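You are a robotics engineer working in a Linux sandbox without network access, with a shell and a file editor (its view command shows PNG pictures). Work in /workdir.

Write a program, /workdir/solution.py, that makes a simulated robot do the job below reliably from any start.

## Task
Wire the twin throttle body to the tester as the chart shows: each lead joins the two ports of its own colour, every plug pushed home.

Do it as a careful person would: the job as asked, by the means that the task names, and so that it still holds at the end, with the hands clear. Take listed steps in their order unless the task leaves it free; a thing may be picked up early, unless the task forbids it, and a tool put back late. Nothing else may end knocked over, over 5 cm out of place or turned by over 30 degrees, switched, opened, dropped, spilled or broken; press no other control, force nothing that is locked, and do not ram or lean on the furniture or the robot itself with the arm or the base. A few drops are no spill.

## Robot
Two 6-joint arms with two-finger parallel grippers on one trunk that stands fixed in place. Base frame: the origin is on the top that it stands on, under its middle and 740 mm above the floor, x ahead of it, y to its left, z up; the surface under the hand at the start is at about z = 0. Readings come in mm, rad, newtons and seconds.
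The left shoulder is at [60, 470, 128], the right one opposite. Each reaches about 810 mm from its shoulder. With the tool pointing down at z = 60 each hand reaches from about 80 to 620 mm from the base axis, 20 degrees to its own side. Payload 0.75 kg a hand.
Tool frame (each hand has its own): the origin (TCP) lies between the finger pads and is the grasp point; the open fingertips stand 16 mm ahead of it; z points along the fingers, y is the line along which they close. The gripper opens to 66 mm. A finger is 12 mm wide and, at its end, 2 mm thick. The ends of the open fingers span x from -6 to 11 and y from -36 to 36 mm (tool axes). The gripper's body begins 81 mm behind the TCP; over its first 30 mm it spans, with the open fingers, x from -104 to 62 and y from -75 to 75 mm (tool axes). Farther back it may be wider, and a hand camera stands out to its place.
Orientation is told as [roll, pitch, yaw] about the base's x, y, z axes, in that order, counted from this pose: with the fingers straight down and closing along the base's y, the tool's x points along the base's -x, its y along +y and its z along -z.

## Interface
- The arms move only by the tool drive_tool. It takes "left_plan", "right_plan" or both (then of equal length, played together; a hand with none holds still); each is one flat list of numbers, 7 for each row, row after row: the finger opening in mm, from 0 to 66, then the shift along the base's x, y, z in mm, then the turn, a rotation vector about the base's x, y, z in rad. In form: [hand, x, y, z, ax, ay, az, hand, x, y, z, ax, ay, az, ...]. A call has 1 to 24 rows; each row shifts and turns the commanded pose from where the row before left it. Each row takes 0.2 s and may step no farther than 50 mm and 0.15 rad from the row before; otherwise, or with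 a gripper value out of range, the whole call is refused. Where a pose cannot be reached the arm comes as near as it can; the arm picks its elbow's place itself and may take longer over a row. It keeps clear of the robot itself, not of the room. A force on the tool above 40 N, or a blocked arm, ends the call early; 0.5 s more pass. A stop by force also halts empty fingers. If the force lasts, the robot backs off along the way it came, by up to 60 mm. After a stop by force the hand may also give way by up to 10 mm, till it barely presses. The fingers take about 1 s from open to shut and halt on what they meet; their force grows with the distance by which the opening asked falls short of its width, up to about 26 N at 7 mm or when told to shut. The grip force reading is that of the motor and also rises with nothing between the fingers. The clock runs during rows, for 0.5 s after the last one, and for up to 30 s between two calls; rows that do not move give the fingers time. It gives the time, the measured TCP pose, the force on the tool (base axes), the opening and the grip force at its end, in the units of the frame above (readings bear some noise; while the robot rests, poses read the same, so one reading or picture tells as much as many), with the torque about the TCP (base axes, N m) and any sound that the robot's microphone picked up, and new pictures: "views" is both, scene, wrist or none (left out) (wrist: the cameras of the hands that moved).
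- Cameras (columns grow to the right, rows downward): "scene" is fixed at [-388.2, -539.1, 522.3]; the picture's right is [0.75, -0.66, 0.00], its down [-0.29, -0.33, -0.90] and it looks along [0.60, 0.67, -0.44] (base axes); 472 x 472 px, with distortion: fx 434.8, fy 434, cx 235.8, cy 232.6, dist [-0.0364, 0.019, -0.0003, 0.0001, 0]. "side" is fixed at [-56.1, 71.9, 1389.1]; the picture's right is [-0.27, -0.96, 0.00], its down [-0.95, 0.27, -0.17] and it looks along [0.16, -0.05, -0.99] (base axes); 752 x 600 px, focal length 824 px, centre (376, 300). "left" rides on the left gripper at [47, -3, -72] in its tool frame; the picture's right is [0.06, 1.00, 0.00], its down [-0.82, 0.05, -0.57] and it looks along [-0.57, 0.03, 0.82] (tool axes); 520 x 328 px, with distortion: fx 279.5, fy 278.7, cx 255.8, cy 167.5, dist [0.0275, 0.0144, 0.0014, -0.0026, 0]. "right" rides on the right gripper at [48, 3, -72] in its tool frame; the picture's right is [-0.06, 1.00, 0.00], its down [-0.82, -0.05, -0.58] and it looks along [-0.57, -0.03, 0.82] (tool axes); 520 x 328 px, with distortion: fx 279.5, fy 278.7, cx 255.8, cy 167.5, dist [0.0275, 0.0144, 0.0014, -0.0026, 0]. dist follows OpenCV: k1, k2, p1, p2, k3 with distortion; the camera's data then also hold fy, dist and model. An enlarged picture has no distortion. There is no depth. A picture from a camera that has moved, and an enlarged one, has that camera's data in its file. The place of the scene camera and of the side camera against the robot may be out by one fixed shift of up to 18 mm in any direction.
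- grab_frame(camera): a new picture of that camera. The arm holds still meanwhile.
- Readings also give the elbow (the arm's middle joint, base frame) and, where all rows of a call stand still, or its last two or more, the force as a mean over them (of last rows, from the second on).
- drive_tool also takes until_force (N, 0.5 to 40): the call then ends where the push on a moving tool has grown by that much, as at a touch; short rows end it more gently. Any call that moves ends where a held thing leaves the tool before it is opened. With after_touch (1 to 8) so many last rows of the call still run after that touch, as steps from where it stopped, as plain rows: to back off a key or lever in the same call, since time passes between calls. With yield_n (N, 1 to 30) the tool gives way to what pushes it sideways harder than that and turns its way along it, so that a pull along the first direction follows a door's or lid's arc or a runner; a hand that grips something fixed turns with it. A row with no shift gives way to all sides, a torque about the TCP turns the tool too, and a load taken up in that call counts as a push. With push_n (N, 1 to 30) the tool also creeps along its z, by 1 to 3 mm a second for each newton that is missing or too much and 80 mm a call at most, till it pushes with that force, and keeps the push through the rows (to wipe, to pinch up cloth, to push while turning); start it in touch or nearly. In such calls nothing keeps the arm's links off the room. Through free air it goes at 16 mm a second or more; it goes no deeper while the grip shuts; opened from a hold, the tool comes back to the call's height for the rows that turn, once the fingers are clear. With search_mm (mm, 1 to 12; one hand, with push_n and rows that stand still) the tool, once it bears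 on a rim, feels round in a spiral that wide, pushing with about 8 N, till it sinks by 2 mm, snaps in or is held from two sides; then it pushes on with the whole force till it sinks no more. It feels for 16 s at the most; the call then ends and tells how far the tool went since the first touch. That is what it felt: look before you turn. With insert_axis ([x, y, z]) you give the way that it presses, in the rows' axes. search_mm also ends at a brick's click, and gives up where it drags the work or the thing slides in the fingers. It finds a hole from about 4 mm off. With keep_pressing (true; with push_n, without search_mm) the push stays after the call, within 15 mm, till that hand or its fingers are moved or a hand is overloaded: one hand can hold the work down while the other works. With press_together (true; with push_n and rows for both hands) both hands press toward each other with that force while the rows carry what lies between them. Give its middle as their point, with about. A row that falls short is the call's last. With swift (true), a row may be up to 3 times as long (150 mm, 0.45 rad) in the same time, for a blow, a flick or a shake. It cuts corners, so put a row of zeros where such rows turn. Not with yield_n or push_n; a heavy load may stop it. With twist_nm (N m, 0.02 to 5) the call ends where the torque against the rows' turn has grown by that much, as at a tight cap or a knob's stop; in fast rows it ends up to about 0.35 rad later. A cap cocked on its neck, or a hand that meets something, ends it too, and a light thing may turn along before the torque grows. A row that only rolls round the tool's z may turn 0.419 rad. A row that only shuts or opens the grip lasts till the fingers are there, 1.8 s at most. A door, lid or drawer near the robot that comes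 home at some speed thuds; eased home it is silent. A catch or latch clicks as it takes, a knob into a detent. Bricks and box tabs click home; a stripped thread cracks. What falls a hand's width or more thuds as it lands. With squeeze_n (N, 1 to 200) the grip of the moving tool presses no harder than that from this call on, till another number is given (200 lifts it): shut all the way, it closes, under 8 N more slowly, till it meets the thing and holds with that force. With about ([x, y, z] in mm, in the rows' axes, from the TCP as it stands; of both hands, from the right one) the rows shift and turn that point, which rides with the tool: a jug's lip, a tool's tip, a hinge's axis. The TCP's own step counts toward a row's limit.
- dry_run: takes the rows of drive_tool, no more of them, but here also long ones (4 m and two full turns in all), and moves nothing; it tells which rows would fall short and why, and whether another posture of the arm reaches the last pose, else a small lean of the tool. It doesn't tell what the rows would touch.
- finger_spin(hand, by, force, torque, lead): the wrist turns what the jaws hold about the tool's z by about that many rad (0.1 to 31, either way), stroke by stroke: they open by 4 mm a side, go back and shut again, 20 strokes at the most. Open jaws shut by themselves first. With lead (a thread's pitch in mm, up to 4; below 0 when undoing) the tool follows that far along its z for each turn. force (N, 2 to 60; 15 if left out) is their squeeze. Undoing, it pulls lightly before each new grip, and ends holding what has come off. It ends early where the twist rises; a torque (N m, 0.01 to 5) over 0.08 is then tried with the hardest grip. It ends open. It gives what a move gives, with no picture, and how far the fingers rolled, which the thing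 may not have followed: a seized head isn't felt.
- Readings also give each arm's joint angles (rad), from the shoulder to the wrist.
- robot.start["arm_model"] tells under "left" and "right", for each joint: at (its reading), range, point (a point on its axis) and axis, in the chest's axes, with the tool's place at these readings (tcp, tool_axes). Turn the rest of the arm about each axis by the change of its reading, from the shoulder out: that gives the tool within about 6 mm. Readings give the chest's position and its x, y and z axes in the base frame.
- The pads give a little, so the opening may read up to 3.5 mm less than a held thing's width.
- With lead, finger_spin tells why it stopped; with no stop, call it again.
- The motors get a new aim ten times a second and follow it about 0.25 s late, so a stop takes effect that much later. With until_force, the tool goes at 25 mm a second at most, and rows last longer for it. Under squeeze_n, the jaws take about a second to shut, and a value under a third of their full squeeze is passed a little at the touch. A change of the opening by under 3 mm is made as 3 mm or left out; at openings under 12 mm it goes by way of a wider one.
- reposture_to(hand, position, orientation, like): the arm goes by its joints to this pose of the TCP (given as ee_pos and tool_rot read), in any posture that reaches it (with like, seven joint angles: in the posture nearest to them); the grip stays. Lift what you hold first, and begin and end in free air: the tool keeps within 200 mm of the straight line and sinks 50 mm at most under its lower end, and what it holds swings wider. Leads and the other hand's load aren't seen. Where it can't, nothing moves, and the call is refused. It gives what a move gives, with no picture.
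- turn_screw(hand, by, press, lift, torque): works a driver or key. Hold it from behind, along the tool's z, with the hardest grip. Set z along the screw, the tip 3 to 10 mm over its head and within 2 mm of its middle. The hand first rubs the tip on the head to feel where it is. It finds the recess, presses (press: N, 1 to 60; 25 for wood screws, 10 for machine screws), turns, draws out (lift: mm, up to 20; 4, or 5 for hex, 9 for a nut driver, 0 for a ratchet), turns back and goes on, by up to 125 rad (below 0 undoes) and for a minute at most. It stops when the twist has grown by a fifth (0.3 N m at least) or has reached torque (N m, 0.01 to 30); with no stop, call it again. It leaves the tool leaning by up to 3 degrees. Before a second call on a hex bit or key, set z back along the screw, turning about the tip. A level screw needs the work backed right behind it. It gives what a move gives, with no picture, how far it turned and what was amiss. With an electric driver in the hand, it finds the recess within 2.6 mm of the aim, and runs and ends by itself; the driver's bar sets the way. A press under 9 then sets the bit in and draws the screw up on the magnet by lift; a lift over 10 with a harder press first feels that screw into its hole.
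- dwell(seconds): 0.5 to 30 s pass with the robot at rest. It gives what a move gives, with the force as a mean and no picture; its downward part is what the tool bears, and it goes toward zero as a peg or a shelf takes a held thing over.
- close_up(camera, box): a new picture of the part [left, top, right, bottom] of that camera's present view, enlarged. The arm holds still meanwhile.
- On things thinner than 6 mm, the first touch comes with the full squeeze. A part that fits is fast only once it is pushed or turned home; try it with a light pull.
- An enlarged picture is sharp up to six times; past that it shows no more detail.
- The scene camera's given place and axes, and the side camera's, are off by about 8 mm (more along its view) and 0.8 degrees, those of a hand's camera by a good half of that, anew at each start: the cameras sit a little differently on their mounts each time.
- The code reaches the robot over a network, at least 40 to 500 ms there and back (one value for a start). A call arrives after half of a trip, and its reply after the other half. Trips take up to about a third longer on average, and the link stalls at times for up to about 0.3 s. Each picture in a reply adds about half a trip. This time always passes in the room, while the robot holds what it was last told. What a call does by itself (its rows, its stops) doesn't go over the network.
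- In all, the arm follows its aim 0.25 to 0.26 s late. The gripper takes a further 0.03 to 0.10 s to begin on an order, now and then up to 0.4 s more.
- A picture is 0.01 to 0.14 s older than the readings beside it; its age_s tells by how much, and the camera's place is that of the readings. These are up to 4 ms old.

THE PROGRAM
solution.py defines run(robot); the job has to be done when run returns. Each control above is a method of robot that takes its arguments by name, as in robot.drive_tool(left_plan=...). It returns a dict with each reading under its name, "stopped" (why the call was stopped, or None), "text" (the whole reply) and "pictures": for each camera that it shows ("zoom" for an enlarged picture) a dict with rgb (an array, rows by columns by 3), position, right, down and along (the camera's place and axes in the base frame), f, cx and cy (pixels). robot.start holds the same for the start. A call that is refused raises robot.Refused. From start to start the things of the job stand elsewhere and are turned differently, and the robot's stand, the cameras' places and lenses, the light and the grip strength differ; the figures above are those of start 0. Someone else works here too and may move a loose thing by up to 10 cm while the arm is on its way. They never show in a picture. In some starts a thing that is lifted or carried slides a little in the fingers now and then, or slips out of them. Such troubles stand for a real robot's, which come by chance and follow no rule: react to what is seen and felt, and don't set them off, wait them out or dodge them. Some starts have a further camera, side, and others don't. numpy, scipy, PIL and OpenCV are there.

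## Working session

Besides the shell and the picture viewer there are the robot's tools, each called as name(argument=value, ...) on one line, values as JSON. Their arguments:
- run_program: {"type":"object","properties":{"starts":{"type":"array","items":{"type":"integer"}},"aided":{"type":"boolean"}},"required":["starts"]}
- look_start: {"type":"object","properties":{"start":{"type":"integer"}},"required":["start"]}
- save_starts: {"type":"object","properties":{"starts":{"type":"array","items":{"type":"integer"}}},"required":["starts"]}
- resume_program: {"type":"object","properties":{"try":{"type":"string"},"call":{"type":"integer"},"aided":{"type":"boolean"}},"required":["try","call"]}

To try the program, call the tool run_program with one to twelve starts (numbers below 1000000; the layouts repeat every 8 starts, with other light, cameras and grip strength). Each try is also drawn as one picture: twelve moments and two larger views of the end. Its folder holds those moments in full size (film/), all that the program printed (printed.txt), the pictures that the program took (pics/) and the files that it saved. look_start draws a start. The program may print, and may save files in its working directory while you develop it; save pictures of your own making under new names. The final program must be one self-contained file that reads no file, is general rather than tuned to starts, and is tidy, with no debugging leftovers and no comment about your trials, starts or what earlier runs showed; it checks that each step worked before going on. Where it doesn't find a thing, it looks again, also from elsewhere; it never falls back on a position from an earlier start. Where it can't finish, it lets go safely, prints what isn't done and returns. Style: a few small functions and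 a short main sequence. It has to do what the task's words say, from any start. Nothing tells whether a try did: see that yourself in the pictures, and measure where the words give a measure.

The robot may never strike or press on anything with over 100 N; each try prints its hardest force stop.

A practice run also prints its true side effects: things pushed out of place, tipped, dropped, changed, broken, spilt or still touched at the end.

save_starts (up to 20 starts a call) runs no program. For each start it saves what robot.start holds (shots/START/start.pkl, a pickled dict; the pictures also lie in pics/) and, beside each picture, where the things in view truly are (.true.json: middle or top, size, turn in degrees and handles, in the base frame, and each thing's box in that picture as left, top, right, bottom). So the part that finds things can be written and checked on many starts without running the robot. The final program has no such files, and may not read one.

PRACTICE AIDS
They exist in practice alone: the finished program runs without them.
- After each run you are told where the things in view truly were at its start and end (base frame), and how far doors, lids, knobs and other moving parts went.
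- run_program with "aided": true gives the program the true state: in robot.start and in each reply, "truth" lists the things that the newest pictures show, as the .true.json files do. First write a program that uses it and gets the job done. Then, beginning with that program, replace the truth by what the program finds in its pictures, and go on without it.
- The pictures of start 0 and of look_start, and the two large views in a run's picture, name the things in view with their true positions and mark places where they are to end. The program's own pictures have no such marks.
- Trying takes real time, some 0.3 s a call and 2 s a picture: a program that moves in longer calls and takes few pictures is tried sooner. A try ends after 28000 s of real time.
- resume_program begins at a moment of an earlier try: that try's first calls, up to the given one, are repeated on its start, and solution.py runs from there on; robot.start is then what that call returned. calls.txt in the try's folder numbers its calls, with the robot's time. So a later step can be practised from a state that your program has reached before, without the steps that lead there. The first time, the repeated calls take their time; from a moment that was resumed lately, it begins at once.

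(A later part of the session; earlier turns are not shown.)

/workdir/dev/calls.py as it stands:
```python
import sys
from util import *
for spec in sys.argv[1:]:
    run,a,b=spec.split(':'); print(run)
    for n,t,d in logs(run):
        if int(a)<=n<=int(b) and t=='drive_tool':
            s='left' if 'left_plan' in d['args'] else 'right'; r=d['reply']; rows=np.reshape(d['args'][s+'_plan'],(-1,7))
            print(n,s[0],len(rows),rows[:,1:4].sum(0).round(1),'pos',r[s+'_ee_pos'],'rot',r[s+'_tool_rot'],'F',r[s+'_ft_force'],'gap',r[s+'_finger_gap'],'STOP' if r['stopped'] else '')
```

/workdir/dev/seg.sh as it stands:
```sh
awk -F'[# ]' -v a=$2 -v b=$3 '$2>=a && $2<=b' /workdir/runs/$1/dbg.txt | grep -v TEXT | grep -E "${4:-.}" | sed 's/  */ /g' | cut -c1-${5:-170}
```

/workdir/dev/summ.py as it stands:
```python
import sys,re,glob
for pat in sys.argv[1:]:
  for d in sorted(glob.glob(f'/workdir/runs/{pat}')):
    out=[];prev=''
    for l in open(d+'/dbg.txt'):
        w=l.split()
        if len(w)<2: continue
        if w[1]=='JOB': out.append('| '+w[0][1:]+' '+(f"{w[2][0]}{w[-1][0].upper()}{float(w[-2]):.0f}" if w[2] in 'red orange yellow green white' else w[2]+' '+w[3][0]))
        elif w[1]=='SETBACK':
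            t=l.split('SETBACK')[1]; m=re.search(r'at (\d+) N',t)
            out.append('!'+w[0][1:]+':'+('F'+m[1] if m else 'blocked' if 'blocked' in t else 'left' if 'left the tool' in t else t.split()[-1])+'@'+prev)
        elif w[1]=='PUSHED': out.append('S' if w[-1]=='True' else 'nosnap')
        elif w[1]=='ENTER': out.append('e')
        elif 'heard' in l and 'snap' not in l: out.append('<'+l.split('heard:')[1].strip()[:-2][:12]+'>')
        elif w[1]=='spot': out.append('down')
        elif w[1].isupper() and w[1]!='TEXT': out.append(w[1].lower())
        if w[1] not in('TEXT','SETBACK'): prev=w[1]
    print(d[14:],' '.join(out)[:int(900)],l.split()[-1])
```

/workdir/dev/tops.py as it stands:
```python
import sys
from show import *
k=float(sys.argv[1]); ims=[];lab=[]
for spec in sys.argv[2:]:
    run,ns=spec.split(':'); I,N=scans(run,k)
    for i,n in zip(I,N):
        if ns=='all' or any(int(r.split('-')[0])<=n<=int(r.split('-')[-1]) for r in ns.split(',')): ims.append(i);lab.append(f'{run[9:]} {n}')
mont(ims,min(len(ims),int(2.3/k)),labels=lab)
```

run_program(starts=[17,24,25,26,27,28,29,30,31,32,33,35])

```text
start 17: the program ran to its end; ended at 1662 s after 881 calls; force stops 0; side effects: none; picture: runs/025_start17/film.png
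truly, at the start (base frame, mm): test lead middle [123.0, 184.0, 3.0]; test plug middle [258.0, 161.0, 8.0], turned -109.0 degrees; test plug middle [244.0, 120.0, 8.0], turned -109.0 degrees; test lead middle [24.0, -236.0, 4.0]; test plug middle [161.0, -203.0, 8.0], turned -82.0 degrees; test plug middle [153.0, -232.0, 8.0], turned -84.0 degrees; test lead middle [89.0, -108.0, 4.0]; test plug middle [193.0, -18.0, 8.0], turned -59.0 degrees; test plug middle [217.0, -57.0, 8.0], turned -55.0 degrees; test lead middle [133.0, -240.0, 11.0]; test plug middle [258.0, -266.0, 8.0], turned 83.0 degrees; test plug middle [256.0, -306.0, 8.0], turned 61.0 degrees; test lead middle [55.0, -144.0, 3.0]; test plug middle [192.0, -113.0, 8.0], turned -85.0 degrees; test plug middle [189.0, -167.0, 8.0], turned -93.0 degrees
truly, at the end (base frame, mm): test lead middle [179.0, -65.0, 41.0]; test plug middle [269.0, 115.0, 56.0], turned -87.0 degrees; test plug middle [269.0, -230.0, 55.0], turned -91.0 degrees; test lead middle [182.0, -72.0, 46.0]; test plug middle [269.0, 70.0, 55.0], turned -89.0 degrees; test plug middle [269.0, -185.0, 54.0], turned -90.0 degrees; test lead middle [189.0, -119.0, 31.0]; test plug middle [269.0, 25.0, 55.0], turned -90.0 degrees; test plug middle [269.0, -275.0, 54.0], turned -90.0 degrees; test lead middle [218.0, -183.0, 43.0]; test plug middle [269.0, -20.0, 55.0], turned 92.0 degrees; test plug middle [269.0, -364.0, 55.0], turned 86.0 degrees; test lead middle [182.0, -184.0, 33.0]; test plug middle [269.0, -66.0, 55.0], turned -87.0 degrees; test plug middle [269.0, -319.0, 55.0], turned -91.0 degrees
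Setback: the right hand has met something
Setback: the right hand has met something
Setback: the fingers missed the white plug
Setback: the fingers missed the orange plug
Setback: the red plug isn't where it was seen
All plugs are home.

start 24: the program ran to its end; ended at 1665 s after 871 calls; force stops 1, the hardest at 57 N; side effects: none; picture: runs/025_start24/film.png
truly, at the start (base frame, mm): test lead middle [181.0, 232.0, 4.0]; test plug middle [289.0, 306.0, 8.0], turned -55.0 degrees; test plug middle [314.0, 270.0, 8.0], turned -56.0 degrees; test lead middle [128.0, -215.0, 3.0]; test plug middle [224.0, -117.0, 8.0], turned -54.0 degrees; test plug middle [250.0, -152.0, 8.0], turned -54.0 degrees; test lead middle [50.0, 184.0, 4.0]; test plug middle [181.0, 224.0, 8.0], turned -82.0 degrees; test plug middle [187.0, 181.0, 8.0], turned -84.0 degrees; test lead middle [-26.0, -149.0, 2.0]; test plug middle [109.0, -129.0, 8.0], turned -91.0 degrees; test plug middle [108.0, -173.0, 8.0], turned -91.0 degrees; test lead middle [117.0, 148.0, 3.0]; test plug middle [254.0, 119.0, 8.0], turned -112.0 degrees; test plug middle [231.0, 80.0, 8.0], turned -105.0 degrees; wiring chart middle [612.0, 103.0, 133.0], turned -93.0 degrees
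truly, at the end (base frame, mm): test lead middle [235.0, 64.0, 64.0]; test plug middle [268.0, 216.0, 55.0], turned -92.0 degrees; test plug middle [268.0, -128.0, 55.0], turned -94.0 degrees; test lead middle [157.0, 40.0, 29.0]; test plug middle [269.0, 170.0, 55.0], turned -89.0 degrees; test plug middle [269.0, -85.0, 54.0], turned -91.0 degrees; test lead middle [222.0, -18.0, 54.0]; test plug middle [269.0, 125.0, 55.0], turned -91.0 degrees; test plug middle [268.0, -174.0, 55.0], turned -92.0 degrees; test lead middle [176.0, -97.0, 43.0]; test plug middle [269.0, -264.0, 55.0], turned 88.0 degrees; test plug middle [268.0, 80.0, 55.0], turned 90.0 degrees; test lead middle [164.0, -114.0, 30.0]; test plug middle [268.0, 35.0, 54.0], turned -91.0 degrees; test plug middle [269.0, -220.0, 54.0], turned -90.0 degrees
Setback: the fingers missed the white plug
Setback: stopped in row 4 (right hand): the force on the tool changed by as much as was asked; the commanded pose now lies on the row's line, as far along as the tool got
Setback: the red plug has slipped
All plugs are home.

start 25: the program ran to its end; ended at 1571 s after 894 calls; force stops 0; side effects: none; picture: runs/025_start25/film.png
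truly, at the start (base frame, mm): test lead middle [123.0, 184.0, 3.0]; test plug middle [258.0, 161.0, 8.0], turned -109.0 degrees; test plug middle [244.0, 120.0, 8.0], turned -109.0 degrees; test lead middle [23.0, -236.0, 4.0]; test plug middle [161.0, -203.0, 8.0], turned -82.0 degrees; test plug middle [153.0, -232.0, 8.0], turned -84.0 degrees; test lead middle [89.0, -108.0, 4.0]; test plug middle [193.0, -18.0, 8.0], turned -59.0 degrees; test plug middle [217.0, -58.0, 8.0], turned -55.0 degrees; test lead middle [133.0, -240.0, 11.0]; test plug middle [258.0, -266.0, 8.0], turned 83.0 degrees; test plug middle [256.0, -306.0, 8.0], turned 61.0 degrees; test lead middle [55.0, -144.0, 3.0]; test plug middle [192.0, -113.0, 8.0], turned -85.0 degrees; test plug middle [189.0, -167.0, 8.0], turned -93.0 degrees; wiring chart middle [556.0, -96.0, 133.0], turned -85.0 degrees
truly, at the end (base frame, mm): test lead middle [177.0, -58.0, 33.0]; test plug middle [269.0, 115.0, 56.0], turned -91.0 degrees; test plug middle [269.0, -230.0, 55.0], turned -91.0 degrees; test lead middle [198.0, -69.0, 18.0]; test plug middle [269.0, 69.0, 55.0], turned -87.0 degrees; test plug middle [269.0, -185.0, 55.0], turned -90.0 degrees; test lead middle [202.0, -119.0, 31.0]; test plug middle [269.0, 25.0, 55.0], turned -89.0 degrees; test plug middle [269.0, -275.0, 54.0], turned -85.0 degrees; test lead middle [205.0, -186.0, 33.0]; test plug middle [269.0, -20.0, 55.0], turned 91.0 degrees; test plug middle [268.0, -364.0, 55.0], turned -92.0 degrees; test lead middle [229.0, -209.0, 44.0]; test plug middle [269.0, -66.0, 55.0], turned 88.0 degrees; test plug middle [269.0, -320.0, 55.0], turned 90.0 degrees
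Setback: stopped in row 1 (right hand): the force on the tool changed by as much as was asked; the commanded pose now lies on the row's line, as far along as the tool got
Setback: the orange plug isn't where it was seen
All plugs are home.

start 26: the program ran to its end; ended at 1546 s after 756 calls; force stops 0; side effects: none; picture: runs/025_start26/film.png
truly, at the start (base frame, mm): test lead middle [119.0, 260.0, 3.0]; test plug middle [252.0, 295.0, 8.0], turned -84.0 degrees; test plug middle [256.0, 252.0, 8.0], turned -84.0 degrees; test lead middle [119.0, -101.0, 3.0]; test plug middle [215.0, -4.0, 8.0], turned -54.0 degrees; test plug middle [241.0, -40.0, 8.0], turned -54.0 degrees; test lead middle [73.0, 146.0, 4.0]; test plug middle [203.0, 193.0, 8.0], turned -79.0 degrees; test plug middle [209.0, 154.0, 8.0], turned -80.0 degrees; test lead middle [37.0, -177.0, 4.0]; test plug middle [165.0, -128.0, 8.0], turned -77.0 degrees; test plug middle [175.0, -171.0, 8.0], turned -79.0 degrees; test lead middle [57.0, 92.0, 4.0]; test plug middle [190.0, 93.0, 8.0], turned -101.0 degrees; test plug middle [189.0, 48.0, 8.0], turned -101.0 degrees; wiring chart middle [577.0, 221.0, 133.0], turned -93.0 degrees
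truly, at the end (base frame, mm): test lead middle [178.0, 139.0, 28.0]; test plug middle [268.0, 314.0, 55.0], turned -88.0 degrees; test plug middle [269.0, -30.0, 55.0], turned -90.0 degrees; test lead middle [156.0, 135.0, 24.0]; test plug middle [269.0, 270.0, 55.0], turned -89.0 degrees; test plug middle [269.0, 15.0, 54.0], turned -90.0 degrees; test lead middle [176.0, 83.0, 27.0]; test plug middle [269.0, 225.0, 55.0], turned -90.0 degrees; test plug middle [269.0, -74.0, 55.0], turned -92.0 degrees; test lead middle [175.0, 10.0, 32.0]; test plug middle [269.0, 179.0, 55.0], turned -89.0 degrees; test plug middle [268.0, -165.0, 56.0], turned -91.0 degrees; test lead middle [156.0, 0.0, 26.0]; test plug middle [269.0, 135.0, 55.0], turned -90.0 degrees; test plug middle [269.0, -120.0, 54.0], turned -90.0 degrees
Setback: the fingers missed the yellow plug
All plugs are home.

start 27: the program ran to its end; ended at 1168 s after 714 calls; force stops 0; side effects: none; picture: runs/025_start27/film.png
truly, at the start (base frame, mm): test lead middle [90.0, 288.0, 3.0]; test plug middle [218.0, 240.0, 8.0], turned -120.0 degrees; test plug middle [197.0, 202.0, 8.0], turned -120.0 degrees; test lead middle [19.0, -118.0, 3.0]; test plug middle [154.0, -90.0, 8.0], turned -88.0 degrees; test plug middle [155.0, -134.0, 8.0], turned -88.0 degrees; test lead middle [98.0, 124.0, 3.0]; test plug middle [235.0, 129.0, 8.0], turned -97.0 degrees; test plug middle [229.0, 85.0, 8.0], turned -97.0 degrees; test lead middle [-16.0, -229.0, 2.0]; test plug middle [110.0, -175.0, 8.0], turned -77.0 degrees; test plug middle [120.0, -218.0, 8.0], turned -77.0 degrees; test lead middle [121.0, -100.0, 4.0]; test plug middle [257.0, -78.0, 8.0], turned -90.0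 degrees; test plug middle [257.0, -122.0, 8.0], turned -90.0 degrees; wiring chart middle [579.0, 27.0, 133.0], turned -104.0 degrees
truly, at the end (base frame, mm): test lead middle [177.0, 47.0, 25.0]; test plug middle [269.0, 215.0, 55.0], turned -89.0 degrees; test plug middle [269.0, -130.0, 55.0], turned -90.0 degrees; test lead middle [157.0, 42.0, 27.0]; test plug middle [269.0, 170.0, 55.0], turned -90.0 degrees; test plug middle [269.0, -85.0, 56.0], turned -92.0 degrees; test lead middle [169.0, -19.0, 30.0]; test plug middle [269.0, 125.0, 55.0], turned -90.0 degrees; test plug middle [268.0, -174.0, 55.0], turned -91.0 degrees; test lead middle [174.0, -91.0, 35.0]; test plug middle [269.0, 80.0, 55.0], turned -90.0 degrees; test plug middle [269.0, -265.0, 56.0], turned -91.0 degrees; test lead middle [156.0, -88.0, 22.0]; test plug middle [269.0, 35.0, 55.0], turned -89.0 degrees; test plug middle [269.0, -220.0, 55.0], turned -91.0 degrees
Setback: the right hand has met something
All plugs are home.

start 28: the program ran to its end; ended at 1254 s after 743 calls; force stops 0; side effects: none; picture: runs/025_start28/film.png
truly, at the start (base frame, mm): test lead middle [75.0, 213.0, 5.0]; test plug middle [195.0, 292.0, 8.0], turned -64.0 degrees; test plug middle [200.0, 248.0, 8.0], turned -65.0 degrees; test lead middle [-3.0, 111.0, 3.0]; test plug middle [139.0, 105.0, 8.0], turned -98.0 degrees; test plug middle [119.0, 75.0, 8.0], turned -91.0 degrees; test lead middle [119.0, 162.0, 7.0]; test plug middle [253.0, 201.0, 8.0], turned -82.0 degrees; test plug middle [253.0, 160.0, 8.0], turned -86.0 degrees; test lead middle [81.0, -156.0, 3.0]; test plug middle [218.0, -151.0, 8.0], turned -97.0 degrees; test plug middle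 [213.0, -195.0, 8.0], turned -97.0 degrees; test lead middle [112.0, 123.0, 4.0]; test plug middle [241.0, 71.0, 8.0], turned -121.0 degrees; test plug middle [215.0, 36.0, 8.0], turned -120.0 degrees; wiring chart middle [538.0, 141.0, 133.0], turned -78.0 degrees
truly, at the end (base frame, mm): test lead middle [178.0, 138.0, 25.0]; test plug middle [269.0, 315.0, 55.0], turned -89.0 degrees; test plug middle [269.0, -30.0, 55.0], turned -91.0 degrees; test lead middle [157.0, 131.0, 23.0]; test plug middle [269.0, 270.0, 55.0], turned -89.0 degrees; test plug middle [269.0, 15.0, 55.0], turned -90.0 degrees; test lead middle [172.0, 82.0, 29.0]; test plug middle [269.0, 225.0, 55.0], turned -90.0 degrees; test plug middle [268.0, -75.0, 55.0], turned -91.0 degrees; test lead middle [175.0, 9.0, 31.0]; test plug middle [269.0, 180.0, 55.0], turned -89.0 degrees; test plug middle [269.0, -164.0, 55.0], turned -91.0 degrees; test lead middle [182.0, 51.0, 33.0]; test plug middle [269.0, 135.0, 55.0], turned 92.0 degrees; test plug middle [269.0, -119.0, 55.0], turned -92.0 degrees
Setback: the yellow plug has slipped
Setback: stopped in row 3 (right hand): the held thing left the tool; the commanded pose is now the measured one
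All plugs are home.

start 29: the program ran to its end; ended at 1683 s after 913 calls; force stops 0; side effects: none; picture: runs/025_start29/film.png
truly, at the start (base frame, mm): test lead middle [210.0, 268.0, 3.0]; test plug middle [339.0, 314.0, 8.0], turned -80.0 degrees; test plug middle [347.0, 271.0, 8.0], turned -80.0 degrees; test lead middle [42.0, -171.0, 3.0]; test plug middle [146.0, -83.0, 8.0], turned -59.0 degrees; test plug middle [169.0, -121.0, 8.0], turned -59.0 degrees; test lead middle [122.0, 84.0, 4.0]; test plug middle [258.0, 101.0, 8.0], turned -91.0 degrees; test plug middle [257.0, 61.0, 8.0], turned -95.0 degrees; test lead middle [31.0, -270.0, 3.0]; test plug middle [138.0, -184.0, 8.0], turned -60.0 degrees; test plug middle [159.0, -222.0, 8.0], turned -60.0 degrees; test lead middle [121.0, 64.0, 6.0]; test plug middle [249.0, 3.0, 8.0], turned -117.0 degrees; test plug middle [213.0, -31.0, 8.0], turned -124.0 degrees; wiring chart middle [529.0, 31.0, 133.0], turned -97.0 degrees
truly, at the end (base frame, mm): test lead middle [175.0, 43.0, 35.0]; test plug middle [269.0, 215.0, 56.0], turned -90.0 degrees; test plug middle [269.0, -130.0, 55.0], turned -91.0 degrees; test lead middle [159.0, 36.0, 20.0]; test plug middle [268.0, 170.0, 55.0], turned -89.0 degrees; test plug middle [269.0, -85.0, 55.0], turned -89.0 degrees; test lead middle [174.0, -42.0, 24.0]; test plug middle [269.0, 124.0, 55.0], turned -88.0 degrees; test plug middle [269.0, -175.0, 55.0], turned -90.0 degrees; test lead middle [174.0, -91.0, 30.0]; test plug middle [269.0, 79.0, 55.0], turned -88.0 degrees; test plug middle [269.0, -264.0, 55.0], turned -92.0 degrees; test lead middle [184.0, -74.0, 35.0]; test plug middle [268.0, 35.0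, 55.0], turned 91.0 degrees; test plug middle [269.0, -219.0, 55.0], turned 88.0 degrees
Setback: the fingers missed the orange plug
Setback: the fingers missed the orange plug
All plugs are home.

start 30: the program ran to its end; ended at 1049 s after 607 calls; force stops 0; side effects: none; picture: runs/025_start30/film.png
truly, at the start (base frame, mm): test lead middle [113.0, 132.0, 3.0]; test plug middle [248.0, 108.0, 8.0], turned -109.0 degrees; test plug middle [234.0, 67.0, 8.0], turned -109.0 degrees; test lead middle [43.0, -242.0, 3.0]; test plug middle [164.0, -210.0, 8.0], turned -66.0 degrees; test plug middle [182.0, -250.0, 8.0], turned -66.0 degrees; test lead middle [91.0, -103.0, 4.0]; test plug middle [196.0, -19.0, 8.0], turned -61.0 degrees; test plug middle [219.0, -49.0, 8.0], turned -65.0 degrees; test lead middle [-33.0, -284.0, 1.0]; test plug middle [104.0, -276.0, 8.0], turned -96.0 degrees; test plug middle [99.0, -320.0, 8.0], turned -96.0 degrees; test lead middle [119.0, -152.0, 3.0]; test plug middle [253.0, -139.0, 8.0], turned -93.0 degrees; test plug middle [255.0, -183.0, 8.0], turned -95.0 degrees
truly, at the end (base frame, mm): test lead middle [176.0, -54.0, 29.0]; test plug middle [269.0, 114.0, 55.0], turned -88.0 degrees; test plug middle [269.0, -230.0, 55.0], turned -89.0 degrees; test lead middle [154.0, -54.0, 26.0]; test plug middle [269.0, 70.0, 55.0], turned -88.0 degrees; test plug middle [268.0, -185.0, 55.0], turned -90.0 degrees; test lead middle [178.0, -115.0, 31.0]; test plug middle [269.0, 25.0, 55.0], turned -90.0 degrees; test plug middle [270.0, -275.0, 55.0], turned -90.0 degrees; test lead middle [175.0, -192.0, 34.0]; test plug middle [269.0, -20.0, 55.0], turned -89.0 degrees; test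 plug middle [269.0, -365.0, 56.0], turned -91.0 degrees; test lead middle [160.0, -199.0, 21.0]; test plug middle [269.0, -65.0, 55.0], turned -90.0 degrees; test plug middle [269.0, -320.0, 55.0], turned -91.0 degrees
All plugs are home.

start 31: the program ran to its end; ended at 1463 s after 853 calls; force stops 0; side effects: none; picture: runs/025_start31/film.png
truly, at the start (base frame, mm): test lead middle [114.0, 162.0, 3.0]; test plug middle [250.0, 148.0, 8.0], turned -105.0 degrees; test plug middle [239.0, 106.0, 8.0], turned -105.0 degrees; test lead middle [5.0, -176.0, 4.0]; test plug middle [137.0, -130.0, 8.0], turned -80.0 degrees; test plug middle [140.0, -185.0, 9.0], turned -85.0 degrees; test lead middle [56.0, -74.0, 3.0]; test plug middle [169.0, 4.0, 8.0], turned -64.0 degrees; test plug middle [188.0, -36.0, 8.0], turned -64.0 degrees; test lead middle [89.0, -251.0, 4.0]; test plug middle [220.0, -304.0, 8.0], turned -115.0 degrees; test plug middle [191.0, -334.0, 8.0], turned -115.0 degrees; test lead middle [110.0, -189.0, 3.0]; test plug middle [236.0, -138.0, 8.0], turned -75.0 degrees; test plug middle [247.0, -181.0, 8.0], turned -77.0 degrees; wiring chart middle [515.0, -132.0, 133.0], turned -82.0 degrees
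truly, at the end (base frame, mm): test lead middle [180.0, -55.0, 28.0]; test plug middle [269.0, 115.0, 55.0], turned -89.0 degrees; test plug middle [269.0, -230.0, 54.0], turned -91.0 degrees; test lead middle [204.0, -85.0, 38.0]; test plug middle [269.0, 70.0, 55.0], turned -90.0 degrees; test plug middle [269.0, -185.0, 56.0], turned 89.0 degrees; test lead middle [163.0, -135.0, 25.0]; test plug middle [269.0, 25.0, 55.0], turned -89.0 degrees; test plug middle [269.0, -275.0, 54.0], turned -91.0 degrees; test lead middle [179.0, -189.0, 31.0]; test plug middle [269.0, -20.0, 55.0], turned -89.0 degrees; test plug middle [268.0, -364.0, 55.0], turned -91.0 degrees; test lead middle [172.0, -166.0, 31.0]; test plug middle [269.0, -65.0, 55.0], turned -89.0 degrees; test plug middle [269.0, -320.0, 55.0], turned -91.0 degrees; wiring chart middle [515.0, -132.0, 133.0], turned -82.0 degrees
Setback: stopped in row 3 (right hand): the held thing left the tool; the commanded pose is now the measured one
Setback: stopped in row 4 (right hand): the force on the tool changed by as much as was asked; the commanded pose now lies on the row's line, as far along as the tool got
Setback: the yellow plug has slipped
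Setback: the yellow plug has tipped in the fingers
All plugs are home.

start 32: the program ran to its end; ended at 1521 s after 891 calls; force stops 2, the hardest at 46 N; side effects: none; picture: runs/025_start32/film.png
truly, at the start (base frame, mm): test lead middle [181.0, 232.0, 4.0]; test plug middle [289.0, 306.0, 8.0], turned -55.0 degrees; test plug middle [314.0, 270.0, 8.0], turned -56.0 degrees; test lead middle [128.0, -215.0, 3.0]; test plug middle [224.0, -117.0, 8.0], turned -54.0 degrees; test plug middle [250.0, -152.0, 8.0], turned -54.0 degrees; test lead middle [50.0, 184.0, 4.0]; test plug middle [181.0, 224.0, 8.0], turned -82.0 degrees; test plug middle [187.0, 181.0, 8.0], turned -84.0 degrees; test lead middle [-26.0, -149.0, 2.0]; test plug middle [109.0, -129.0, 8.0], turned -91.0 degrees; test plug middle [108.0, -173.0, 8.0], turned -91.0 degrees; test lead middle [117.0, 148.0, 3.0]; test plug middle [254.0, 119.0, 8.0], turned -112.0 degrees; test plug middle [231.0, 80.0, 8.0], turned -105.0 degrees; wiring chart middle [612.0, 103.0, 133.0], turned -93.0 degrees
truly, at the end (base frame, mm): test lead middle [236.0, 13.0, 63.0]; test plug middle [269.0, -130.0, 56.0], turned 89.0 degrees; test plug middle [268.0, 214.0, 55.0], turned 94.0 degrees; test lead middle [168.0, 13.0, 28.0]; test plug middle [269.0, 170.0, 55.0], turned -89.0 degrees; test plug middle [269.0, -85.0, 55.0], turned -90.0 degrees; test lead middle [232.0, -29.0, 69.0]; test plug middle [269.0, 124.0, 55.0], turned -88.0 degrees; test plug middle [268.0, -175.0, 54.0], turned -89.0 degrees; test lead middle [177.0, -91.0, 34.0]; test plug middle [269.0, 80.0, 55.0], turned -89.0 degrees; test plug middle [269.0, -264.0, 55.0], turned -91.0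 degrees; test lead middle [158.0, -76.0, 25.0]; test plug middle [269.0, 35.0, 54.0], turned -91.0 degrees; test plug middle [269.0, -220.0, 54.0], turned -90.0 degrees
All plugs are home.

start 33: the program ran to its end; ended at 1175 s after 730 calls; force stops 1, the hardest at 47 N; side effects: none; picture: runs/025_start33/film.png
truly, at the start (base frame, mm): test lead middle [123.0, 184.0, 3.0]; test plug middle [258.0, 161.0, 8.0], turned -109.0 degrees; test plug middle [244.0, 120.0, 8.0], turned -109.0 degrees; test lead middle [24.0, -236.0, 4.0]; test plug middle [161.0, -203.0, 8.0], turned -82.0 degrees; test plug middle [153.0, -232.0, 8.0], turned -84.0 degrees; test lead middle [89.0, -108.0, 4.0]; test plug middle [193.0, -18.0, 8.0], turned -59.0 degrees; test plug middle [217.0, -57.0, 8.0], turned -55.0 degrees; test lead middle [133.0, -240.0, 11.0]; test plug middle [258.0, -266.0, 8.0], turned 83.0 degrees; test plug middle [256.0, -306.0, 8.0], turned 61.0 degrees; test lead middle [55.0, -144.0, 3.0]; test plug middle [192.0, -113.0, 8.0], turned -85.0 degrees; test plug middle [189.0, -167.0, 8.0], turned -93.0 degrees
truly, at the end (base frame, mm): test lead middle [180.0, -68.0, 38.0]; test plug middle [268.0, 115.0, 56.0], turned -86.0 degrees; test plug middle [268.0, -230.0, 55.0], turned -90.0 degrees; test lead middle [163.0, -67.0, 31.0]; test plug middle [269.0, 70.0, 55.0], turned -89.0 degrees; test plug middle [269.0, -184.0, 54.0], turned -92.0 degrees; test lead middle [188.0, -126.0, 28.0]; test plug middle [269.0, 25.0, 54.0], turned -88.0 degrees; test plug middle [269.0, -275.0, 55.0], turned -89.0 degrees; test lead middle [196.0, -181.0, 49.0]; test plug middle [268.0, -20.0, 55.0], turned 90.0 degrees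; test plug middle [268.0, -363.0, 55.0], turned 86.0 degrees; test lead middle [182.0, -188.0, 30.0]; test plug middle [269.0, -66.0, 55.0], turned -88.0 degrees; test plug middle [269.0, -320.0, 55.0], turned -91.0 degrees
Setback: stopped in row 1 (right hand): the force on the tool changed by as much as was asked; the commanded pose now lies on the row's line, as far along as the tool got
Setback: the green plug has slipped
All plugs are home.

start 35: the program ran to its end; ended at 1314 s after 855 calls; force stops 0; side effects: none; picture: runs/025_start35/film.png
truly, at the start (base frame, mm): test lead middle [90.0, 288.0, 3.0]; test plug middle [218.0, 240.0, 8.0], turned -120.0 degrees; test plug middle [197.0, 202.0, 8.0], turned -120.0 degrees; test lead middle [19.0, -118.0, 3.0]; test plug middle [154.0, -90.0, 8.0], turned -88.0 degrees; test plug middle [155.0, -134.0, 8.0], turned -88.0 degrees; test lead middle [98.0, 124.0, 3.0]; test plug middle [235.0, 129.0, 8.0], turned -97.0 degrees; test plug middle [229.0, 85.0, 8.0], turned -97.0 degrees; test lead middle [-16.0, -229.0, 2.0]; test plug middle [110.0, -175.0, 8.0], turned -77.0 degrees; test plug middle [120.0, -218.0, 8.0], turned -77.0 degrees; test lead middle [121.0, -100.0, 4.0]; test plug middle [257.0, -78.0, 8.0], turned -90.0 degrees; test plug middle [257.0, -122.0, 8.0], turned -90.0 degrees; wiring chart middle [579.0, 27.0, 133.0], turned -104.0 degrees
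truly, at the end (base frame, mm): test lead middle [175.0, 44.0, 28.0]; test plug middle [269.0, 215.0, 55.0], turned -89.0 degrees; test plug middle [269.0, -129.0, 54.0], turned -90.0 degrees; test lead middle [155.0, 42.0, 27.0]; test plug middle [269.0, 170.0, 55.0], turned -89.0 degrees; test plug middle [269.0, -85.0, 56.0], turned -91.0 degrees; test lead middle [173.0, -10.0, 28.0]; test plug middle [269.0, 125.0, 55.0], turned -90.0 degrees; test plug middle [268.0, -175.0, 55.0], turned -91.0 degrees; test lead middle [176.0, -89.0, 32.0]; test plug middle [269.0, 79.0, 55.0], turned -88.0 degrees; test plug middle [269.0, -265.0, 56.0], turned -91.0 degrees; test lead middle [156.0, -100.0, 25.0]; test plug middle [268.0, 35.0, 54.0], turned -89.0 degrees; test plug middle [268.0, -220.0, 55.0], turned -91.0 degrees
Setback: the yellow plug isn't where it was seen
Setback: the fingers missed the yellow plug
Setback: the right hand has met something
Setback: the right hand has met something
All plugs are home.
```

```bash
cd /workdir/dev; python3 summ.py '025*' | sed 's/ e S / /g'; for s in 24 32 33; do grep -a 'passed its limit' ../runs/025_start$s/dbg.txt | cut -c1-110; done; grep -ah inspect ../runs/025*/dbg.txt | sed 's/.*gap //' | awk '{printf "%.1f ", $1}' | tr ' ' '\n' | sort -n | tr '\n' ' '
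```

```text
025_start17 | 36 yR63 | 98 yR-191 | 148 wR-27 cord54 !176:something@cord | 190 wR-27 cord78 !211:something@cord | 229 wR-27 cord86 !253:plug@gap | 271 wR-371 | 322 wR-27 | 387 gR-281 | 450 gL18 | 522 oR-326 cord54 !550:plug@gap | 560 oR-326 | 619 oR-72 | 675 rR-236 e e | 753 rL108 cord78 !765:seen@cord | 769 rL108 cord54 down | 805 rL108 3659.5
025_start24 | 36 oR-217 | 91 oL34 | 139 yL169 | 215 wR79 cord54 !240:plug@gap | 258 yR-82 | 335 wR79 cord70 down | 385 wR-262 !409:got@held down | 422 wR-262 | 476 wL79 | 527 gL-172 down | 560 gR-172 | 615 gL124 | 666 rL-127 cord54 down | 716 rR-127 | 764 rL214 !784:slipped@gap down | 796 rL214 3311.68
025_start25 | 36 yR61 | 93 yR-191 | 154 wR-29 | 220 wR-371 | 281 gR-281 !309:got@held down | 333 gR-281 cord70 down | 377 gR-281 | 436 gL16 cord62 down | 493 gL16 | 553 oR-326 cord54 down | 595 oR-74 cord54 !606:seen@cord | 610 oR-74 cord70 down | 662 oR-74 | 716 oR-326 | 760 rR-236 | 812 rL106 3506.55
025_start26 | 36 oR-123 | 95 oL129 | 140 rL-33 | 193 rL309 e e | 271 yL264 !292:plug@gap | 296 yL264 cord54 down | 330 yL12 | 377 yL264 e | 446 gL-78 e | 507 gL219 e | 573 wR174 down | 620 wL174 | 675 wR-168 2915.13
025_start27 | 36 oL36 | 89 oR-215 | 139 rL-125 down | 182 rR-125 | 235 rL216 | 291 gR-170 | 348 gL126 | 395 yL171 | 448 yR-80 !469:something@take | 479 yR-80 cord70 down | 517 yR-80 | 578 wR81 e | 644 wR-260 2199.08
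025_start28 | 36 rL-31 | 95 rL312 | 153 yL267 !176:slipped@gap down | 202 yL14 e | 264 yL267 | 312 gL-76 | 365 gL222 | 419 wR177 <thud', 'stop> !441:left@gap | 446 wR177 down | 478 wL177 | 531 wR-166 | 579 oR-121 | 634 oL132 cord62 down | 670 oL132 2479.1
025_start29 | 42 yL173 e e | 118 yR-79 e | 182 gR-169 e e | 272 gL128 | 346 wR83 | 415 wR-259 | 479 oR-214 | 536 oL38 cord54 !572:plug@gap | 590 oL38 cord78 !614:plug@gap | 624 oL38 cord118 down | 674 oL38 | 740 rL-124 down | 771 rR-124 e | 839 rL218 3097.9
025_start30 | 36 oR-317 | 86 oR-61 | 139 rR-227 | 190 rL119 | 245 yR74 e | 314 yR-182 | 363 gR-272 | 423 gL29 | 477 wR-16 | 533 wR-362 1954.1
025_start31 | 36 wR-21 | 87 wR-364 | 151 gR-274 | 206 gL24 | 254 oR-319 !275:left@gap | 294 oR-319 | 362 oR-66 e | 444 rR-229 | 510 rL114 | 578 yR69 !597:got@held down | 622 yR-184 !648:slipped@gap down | 674 yL69 | 729 yR-184 !754:fingers@room down | 779 yR-184 2903.13
025_start32 | 36 oR-219 | 95 oL32 e | 171 yL167 | 235 yR-84 e e e | 342 wR-264 | 396 wL77 | 452 gL-174 down | 485 gR-174 e | 559 gL122 | 614 rL-129 cord54 down | 666 rL-129 down | 713 rL212 cord54 down | 763 rL212 | 819 rR-129 3351.22
025_start33 | 36 yR66 | 86 yR-188 | 137 wR-24 | 187 wR-368 | 233 gR-278 !265:got@held down | 274 gR-278 | 330 gL21 e nosnap !379:slipped@PUSHED | 398 gL20 | 456 oR-323 | 504 oR-69 | 554 rR-233 | 611 rL111 cord54 down | 656 rL111 2940.38
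025_start35 | 36 oL34 | 94 oR-222 | 151 rL-132 down | 191 rR-132 e | 269 rL214 | 331 gR-177 | 380 gL124 | 444 yL169 | 490 yR-87 cord94 !501:seen@cord | 505 yR-87 cord54 !526:plug@gap | 540 yR-87 !571:something@take | 589 yR-87 !618:something@take | 636 yR-87 cord62 down | 677 yR-87 | 730 wR79 | 785 wR-267 2322.62
#419 TEXT ['stopped in row 7 (right hand): the force on the tool passed its limit at 57 N (the readings are fr
#746 TEXT ['stopped in row 1 (left hand): the force on the tool passed its limit at 40 N (the readings are fro
#754 TEXT ['stopped in row 3 (left hand): the force on the tool passed its limit at 46 N (the readings are fro
#269 TEXT ['stopped in row 4 (right hand): the force on the tool passed its limit at 47 N (the readings are fr
-0.1 -0.0 -0.0 -0.0 0.0 0.0 0.0 0.1 0.1 0.1 0.1 0.1 0.1 0.1 0.2 0.2 0.2 0.2 0.2 0.2 0.2 0.2 0.3 0.3 0.3 0.3 0.3 0.3 0.3 0.3 0.3 0.3 0.3 0.4 0.4 0.4 0.4 0.4 0.4 0.5 0.5 0.5 0.5 0.5 0.5 0.5 0.5 0.5 0.5 0.5 0.6 0.6 0.6 0.6 0.6 0.6 0.6 0.7 0.7 0.7 0.7 0.7 0.8 0.8 0.8 0.8 0.8 0.8 0.8 0.8 0.9 0.9 0.9 0.9 0.9 1.0 1.0 1.0 1.1 1.1 1.1 1.1 1.1 1.1 1.1 1.1 1.1 1.2 1.2 1.2 1.2 1.2 1.2 1.3 1.4 1.4 1.4 1.4 1.4 1.4 1.4 1.4 1.5 1.5 1.6 1.6 1.6 1.6 1.7 1.8 1.8 1.9 2.0 2.1 2.1 2.1 2.2 2.3 2.4 2.5 
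```

```bash
cd /workdir/dev; python3 tops.py 0.55 025_start32:400-900 025_start24:700-900
```

```text
(no output)
```

View /workdir/pics/m.png

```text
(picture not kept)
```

```bash
cd /workdir/dev; python3 calls.py 025_start24:403:421 025_start32:742:756 025_start33:258:271 025_start25:305:318 025_start31:592:604 | sed 's/rot \[[^]]*\]//' | cut -c1-120; sh seg.sh 025_start24 405 422 'spot|let go'; sh seg.sh 025_start32 730 760 'spot|let go|grasp|down'; sh seg.sh 025_start33 262 272 'spot|let go'; sh seg.sh 025_start33 358 400 '.' 110
```

```text
025_start24
404 r 3 [0. 0. 0.] pos [105.4, -116.2, 20.6]  F [1.0, 0.5, 0.4] gap 14.4 
405 r 1 [-25.8   9.3   3.8] pos [85.8, -109.9, 26.2]  F [3.5, -8.4, 1.1] gap 14.4 
406 r 4 [-27.    8.7  85.6] pos [78.2, -107.4, 97.5]  F [11.2, -8.7, -9.1] gap 14.4 
408 r 5 [126.3 -53.8  10. ] pos [174.6, -146.3, 119.0]  F [0.4, 8.3, -1.3] gap 14.4 
409 r 4 [ 26.7 -99.2  -5.7] pos [195.7, -203.4, 119.7]  F [0.5, -0.2, -3.2] gap 14.4 STOP
410 r 1 [-0. -0.  0.] pos [195.3, -203.2, 119.5]  F [0.2, 0.5, -2.4] gap 14.4 
411 r 4 [ -0.5 -29.3 -10.4] pos [194.4, -203.0, 116.3]  F [2.1, 3.0, -3.1] gap 14.4 STOP
412 r 6 [-51.9  -2.8 -72.1] pos [152.9, -192.0, 57.4]  F [8.1, 21.3, 2.9] gap 14.8 
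413 r 3 [-11.1  -0.3 -32.6] pos [147.0, -187.2, 26.8]  F [13.1, 25.3, 6.2] gap 14.8 
414 r 9 [-3.7 -2.3  0.7] pos [144.2, -186.8, 28.0]  F [12.3, 24.9, 4.4] gap 14.8 
415 r 9 [-1.2 -2.5 -1.7] pos [144.2, -188.0, 26.3]  F [15.0, 26.4, 4.7] gap 14.8 
416 r 9 [-1.2 -1.9 -0.8] pos [143.4, -188.6, 26.1]  F [15.7, 26.5, 4.2] gap 14.8 
417 r 3 [0. 0. 0.] pos [136.6, -203.4, 19.3]  F [7.2, 11.8, 7.9] gap 30.4 
418 r 4 [-34.6  -9.  107.2] pos [103.8, -224.5, 115.4]  F [8.1, 7.7, -6.8] gap 30.8 
419 r 12 [  80.  -111.6  206.2] pos [163.4, -241.3, 196.1]  F [0.5, 1.4, 2.5] gap 65.6 STOP
420 r 7 [ 21.7 -93.2 128.6] pos [183.7, -333.5, 319.4]  F [-1.5, -0.1, -4.5] gap 65.6 
025_start32
742 l 2 [-29.4   3.9  11.2] pos [134.3, -76.8, 26.1]  F [3.3, -13.9, -0.9] gap 3.8 
743 l 3 [-28.7   3.6  82.9] pos [127.0, -72.2, 97.5]  F [9.8, -6.6, -6.8] gap 4.0 
744 l 1 [ 2.6 -0.7 -2.5] pos [127.0, -73.6, 100.8]  F [8.9, -7.0, -6.0] gap 4.0 
745 l 8 [69.  67.4 -4.6] pos [177.4, -22.7, 104.9]  F [11.8, -10.8, -9.0] gap 3.5 
746 l 7 [ 17.9 196.9  -3.4] pos [184.3, -24.8, 99.1]  F [5.0, -18.6, -1.1] gap 3.2 STOP
747 l 7 [-67.6   0.3 -48.7] pos [156.7, -31.3, 62.9]  F [15.8, -32.5, 1.8] gap 3.2 
748 l 4 [-37.6   1.3 -44.4] pos [155.2, -31.6, 62.4]  F [17.8, -24.8, 2.6] gap 3.2 
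749 l 10 [-33.7  -1.4 -31.9] pos [154.7, -31.9, 62.2]  F [16.7, -26.3, 2.2] gap 3.2 
750 l 9 [-17.8   0.8 -18.4] pos [154.7, -31.9, 62.1]  F [15.9, -25.4, 2.8] gap 3.2 
751 l 9 [-17.8   0.8 -18.3] pos [154.6, -31.8, 62.0]  F [16.6, -25.7, 2.8] gap 3.2 
752 l 3 [0. 0. 0.] pos [145.4, -28.0, 57.0]  F [14.9, -14.8, 2.0] gap 31.2 
753 l 4 [-22.1   3.9  89.4] pos [145.2, -22.9, 118.5]  F [21.5, -26.8, -13.5] gap 35.0 
754 l 14 [ 48.3 365.3 196.6] pos [151.6, -5.8, 131.3]  F [-0.8, 9.5, -2.2] gap 66.0 STOP
755 l 13 [ 39.5 346.6 188.8] pos [185.4, 332.0, 328.2]  F [0.3, -3.9, 4.7] gap 66.0 
025_start33
258 r 9 [-0.9  1.  -0.1] pos [216.5, -75.7, 18.8]  F [1.4, 0.3, 1.9] gap 24.2 
260 r 3 [0. 0. 0.] pos [216.5, -76.1, 18.9]  F [0.2, -0.9, 3.0] gap 14.5 
261 r 1 [-21.9 -17.2   7.8] pos [204.4, -86.5, 32.6]  F [7.9, 12.3, 2.9] gap 14.5 
262 r 3 [-25.  -12.1  85.3] pos [174.4, -108.0, 101.2]  F [3.9, 3.9, -6.2] gap 14.5 
264 r 11 [ 17.3 -34.8  -5.1] pos [187.2, -131.3, 104.5]  F [4.9, 4.8, -5.4] gap 14.5 
265 r 5 [   5.  -128.3   -0.6] pos [191.3, -133.4, 101.4]  F [2.3, 1.5, -3.0] gap 14.5 STOP
266 r 1 [ 0. -0. -0.] pos [191.3, -133.2, 101.5]  F [2.1, 0.6, -3.7] gap 14.5 
267 r 3 [  2.5 -71.4   1.5] pos [193.2, -135.1, 99.9]  F [1.0, -0.5, -3.0] gap 14.5 STOP
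268 r 7 [-73.4   0.  -53.5] pos [157.0, -122.3, 62.0]  F [23.2, 25.2, 2.7] gap 14.7 
269 r 4 [-34.5  -0.1 -39.9] pos [162.0, -113.3, 42.0]  F [6.9, 7.1, -0.1] gap 14.5 STOP
270 r 3 [0. 0. 0.] pos [156.3, -114.5, 41.3]  F [2.5, 3.2, 0.5] gap 28.3 
271 r 4 [-33.8  -5.7  87.6] pos [118.3, -123.9, 120.1]  F [-0.3, -0.4, -4.2] gap 28.5 
025_start25
305 r 1 [-21.2 -18.    8. ] pos [205.7, -83.8, 31.5]  F [6.3, 8.6, 2.2] gap 14.4 
306 r 3 [-25.  -12.3  84.2] pos [175.8, -102.5, 102.9]  F [3.3, 2.3, -6.6] gap 14.4 
308 r 12 [ 16.7 -34.1  -1.6] pos [188.2, -126.3, 108.8]  F [2.9, 1.5, -4.9] gap 14.4 
309 r 5 [   5.2 -132.6   -2.3] pos [192.4, -129.0, 105.0]  F [1.2, -0.8, -3.7] gap 14.4 STOP
310 r 1 [ 0. -0.  0.] pos [192.4, -128.9, 105.0]  F [1.9, -1.0, -3.2] gap 14.4 
311 r 2 [ -3.8 -59.1   2.2] pos [194.8, -131.7, 102.1]  F [1.4, -0.5, -2.4] gap 14.4 STOP
312 r 7 [ -1.6  -0.9 -55.2] pos [196.0, -130.3, 48.3]  F [2.4, 10.6, 0.1] gap 14.4 
313 r 3 [ -4.9  -0.8 -30.8] pos [195.8, -125.3, 31.6]  F [4.2, 7.6, 14.5] gap 14.4 
314 r 1 [ 4.9  7.  12.7] pos [195.7, -125.2, 32.0]  F [3.0, 7.6, 1.7] gap 14.4 
315 r 3 [0. 0. 0.] pos [195.4, -127.5, 31.6]  F [1.3, 5.4, 4.4] gap 28.1 
316 r 4 [-37.1  -0.4  96.7] pos [156.9, -132.1, 117.6]  F [1.3, -0.4, -4.0] gap 28.5 
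317 r 13 [  21.8 -200.5  202.8] pos [178.4, -325.9, 329.1]  F [-0.8, 0.4, -4.2] gap 65.4 
025_start31
592 r 3 [0. 0. 0.] pos [127.6, -123.0, 22.5]  F [-0.2, 0.8, 3.0] gap 14.4 
593 r 1 [-27.5  -5.6   8.9] pos [107.1, -128.6, 28.0]  F [1.6, 7.1, -2.6] gap 14.4 
594 r 3 [-26.2  -3.2  82.5] pos [98.0, -134.7, 105.1]  F [10.8, 4.9, -8.2] gap 14.4 
596 r 6 [108.2  62.4   7.2] pos [182.7, -70.0, 118.3]  F [-1.4, -1.9, 1.2] gap 14.4 
597 r 5 [ 21.4 126.9  -0.1] pos [215.8, -25.7, 91.0]  F [1.4, 1.9, -1.1] gap 14.4 STOP
598 r 1 [-0.  0. -0.] pos [215.7, -25.7, 91.0]  F [1.1, 1.1, -1.3] gap 14.4 
599 r 4 [-21.6  48.1  24.1] pos [223.7, -24.3, 89.2]  F [-0.1, 1.6, -1.1] gap 14.4 STOP
600 r 7 [-92.8   0.4 -39.1] pos [151.4, -35.3, 51.2]  F [6.0, -21.2, -0.3] gap 14.4 
601 r 3 [-19.1  -4.3 -26.5] pos [137.9, -38.1, 31.5]  F [8.4, -12.4, 5.9] gap 14.4 
602 r 9 [-3.4  4.7  1.9] pos [131.8, -34.8, 26.6]  F [7.3, -8.8, 3.7] gap 14.4 
603 r 3 [0. 0. 0.] pos [124.4, -32.4, 26.8]  F [6.4, -10.1, 0.8] gap 30.4 
604 r 4 [-40.9 -19.4 106.4] pos [107.6, -49.7, 121.2]  F [17.0, -2.7, -13.2] gap 29.6 
#410 spot [ 145. -261.86 8. ]
#416 let go [ 145.52 -186.33 23.52] [15.7 26.5 4.2]
#740 down False [-0.1 -0.82 9.22] [140.63 -83.93 9.51] [-0.9 11. 1.9]
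#744 spot [145. 211.65 8. ]
#751 let go [149.34 -36.09 58.55] [ 16.6 -25.7 2.8]
#266 spot [ 135. -327.94 8. ]
#269 let go [ 166.04 -104.64 42.53] [ 6.9 7.1 -0.1]
#360 held [-21. 1.03 22.44] [-56.06 1.82 11.71] 0.79 13.6
#360 room 13.39
#365 held [-21.17 0.91 22.69] [-56.13 1.6 11.43] 0.72 13.6
#365 port [-1.21 -0.44 0.91] 0.93 plug at [-30.67 0.81 -5.96] F [ 0.4 1.1 -1.7]
#367 held [-21.16 0.92 22.67] [-56.11 1.63 11.52] 0.75 13.6
#367 port [-0.29 0.14 0.24] 0.91 plug at [-22.35 -0.32 0.71] F [-1.3 4.5 -2.9]
#372 held [-21.16 0.88 22.74] [-56.1 1.51 11.57] 0.74 13.6
#372 port [ 0.05 -0.2 -0.18] 0.87 plug at [-15. -0.94 -0.9 ] F [ 1.1 -4.2 -0.4]
#373 feel 0.5 [-10.63 -0.44 1.73] [ 1.2 -4.7 0.4]
#374 feel 4 [-8.61 1.08 0.16] [-3.9 3.8 -2.5]
#375 feel 9 [-5.59 0.85 1.04] [-7.6 0.7 -1.2]
#376 held [-20.59 -0.15 23.17] [-56.14 -0.61 11.43] 0.66 13.1
#376 ENTER 0.3 [-6.08 -0.17 0.5 ]
#377 push 15 [17.24 8.03 6.91] [-0.6 2.5 -1. ] False
#378 PUSHED throttle body green left 20.21 False
#379 SETBACK the green plug has slipped
#384 scan r(262,152,-22)0.98 r(248,110,-22)0.95 o(226,-186,7)0.86 g(276,-24,7)0.70 o(250,-172,7)0.53
#388 scan r(252,114,-22)0.99 r(268,158,-15)0.99 o(254,-168,7)0.93 o(226,-186,7)0.86 g(276,-24,7)0.70
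#392 scan r(252,114,-22)0.99 r(268,158,-15)0.99 o(256,-170,7)0.99 o(226,-186,7)0.86 g(276,-24,7)0.70
#396 scan r(252,114,-22)0.99 r(268,158,-15)0.99 o(256,-170,7)0.99 o(224,-190,0)0.86 g(276,-24,7)0.70
#398 order ['green', 'orange', 'red']
#398 JOB green [276. -24. 8.] throttle body 20.21 left
#400 gaze [276. -24. 8.] []
```

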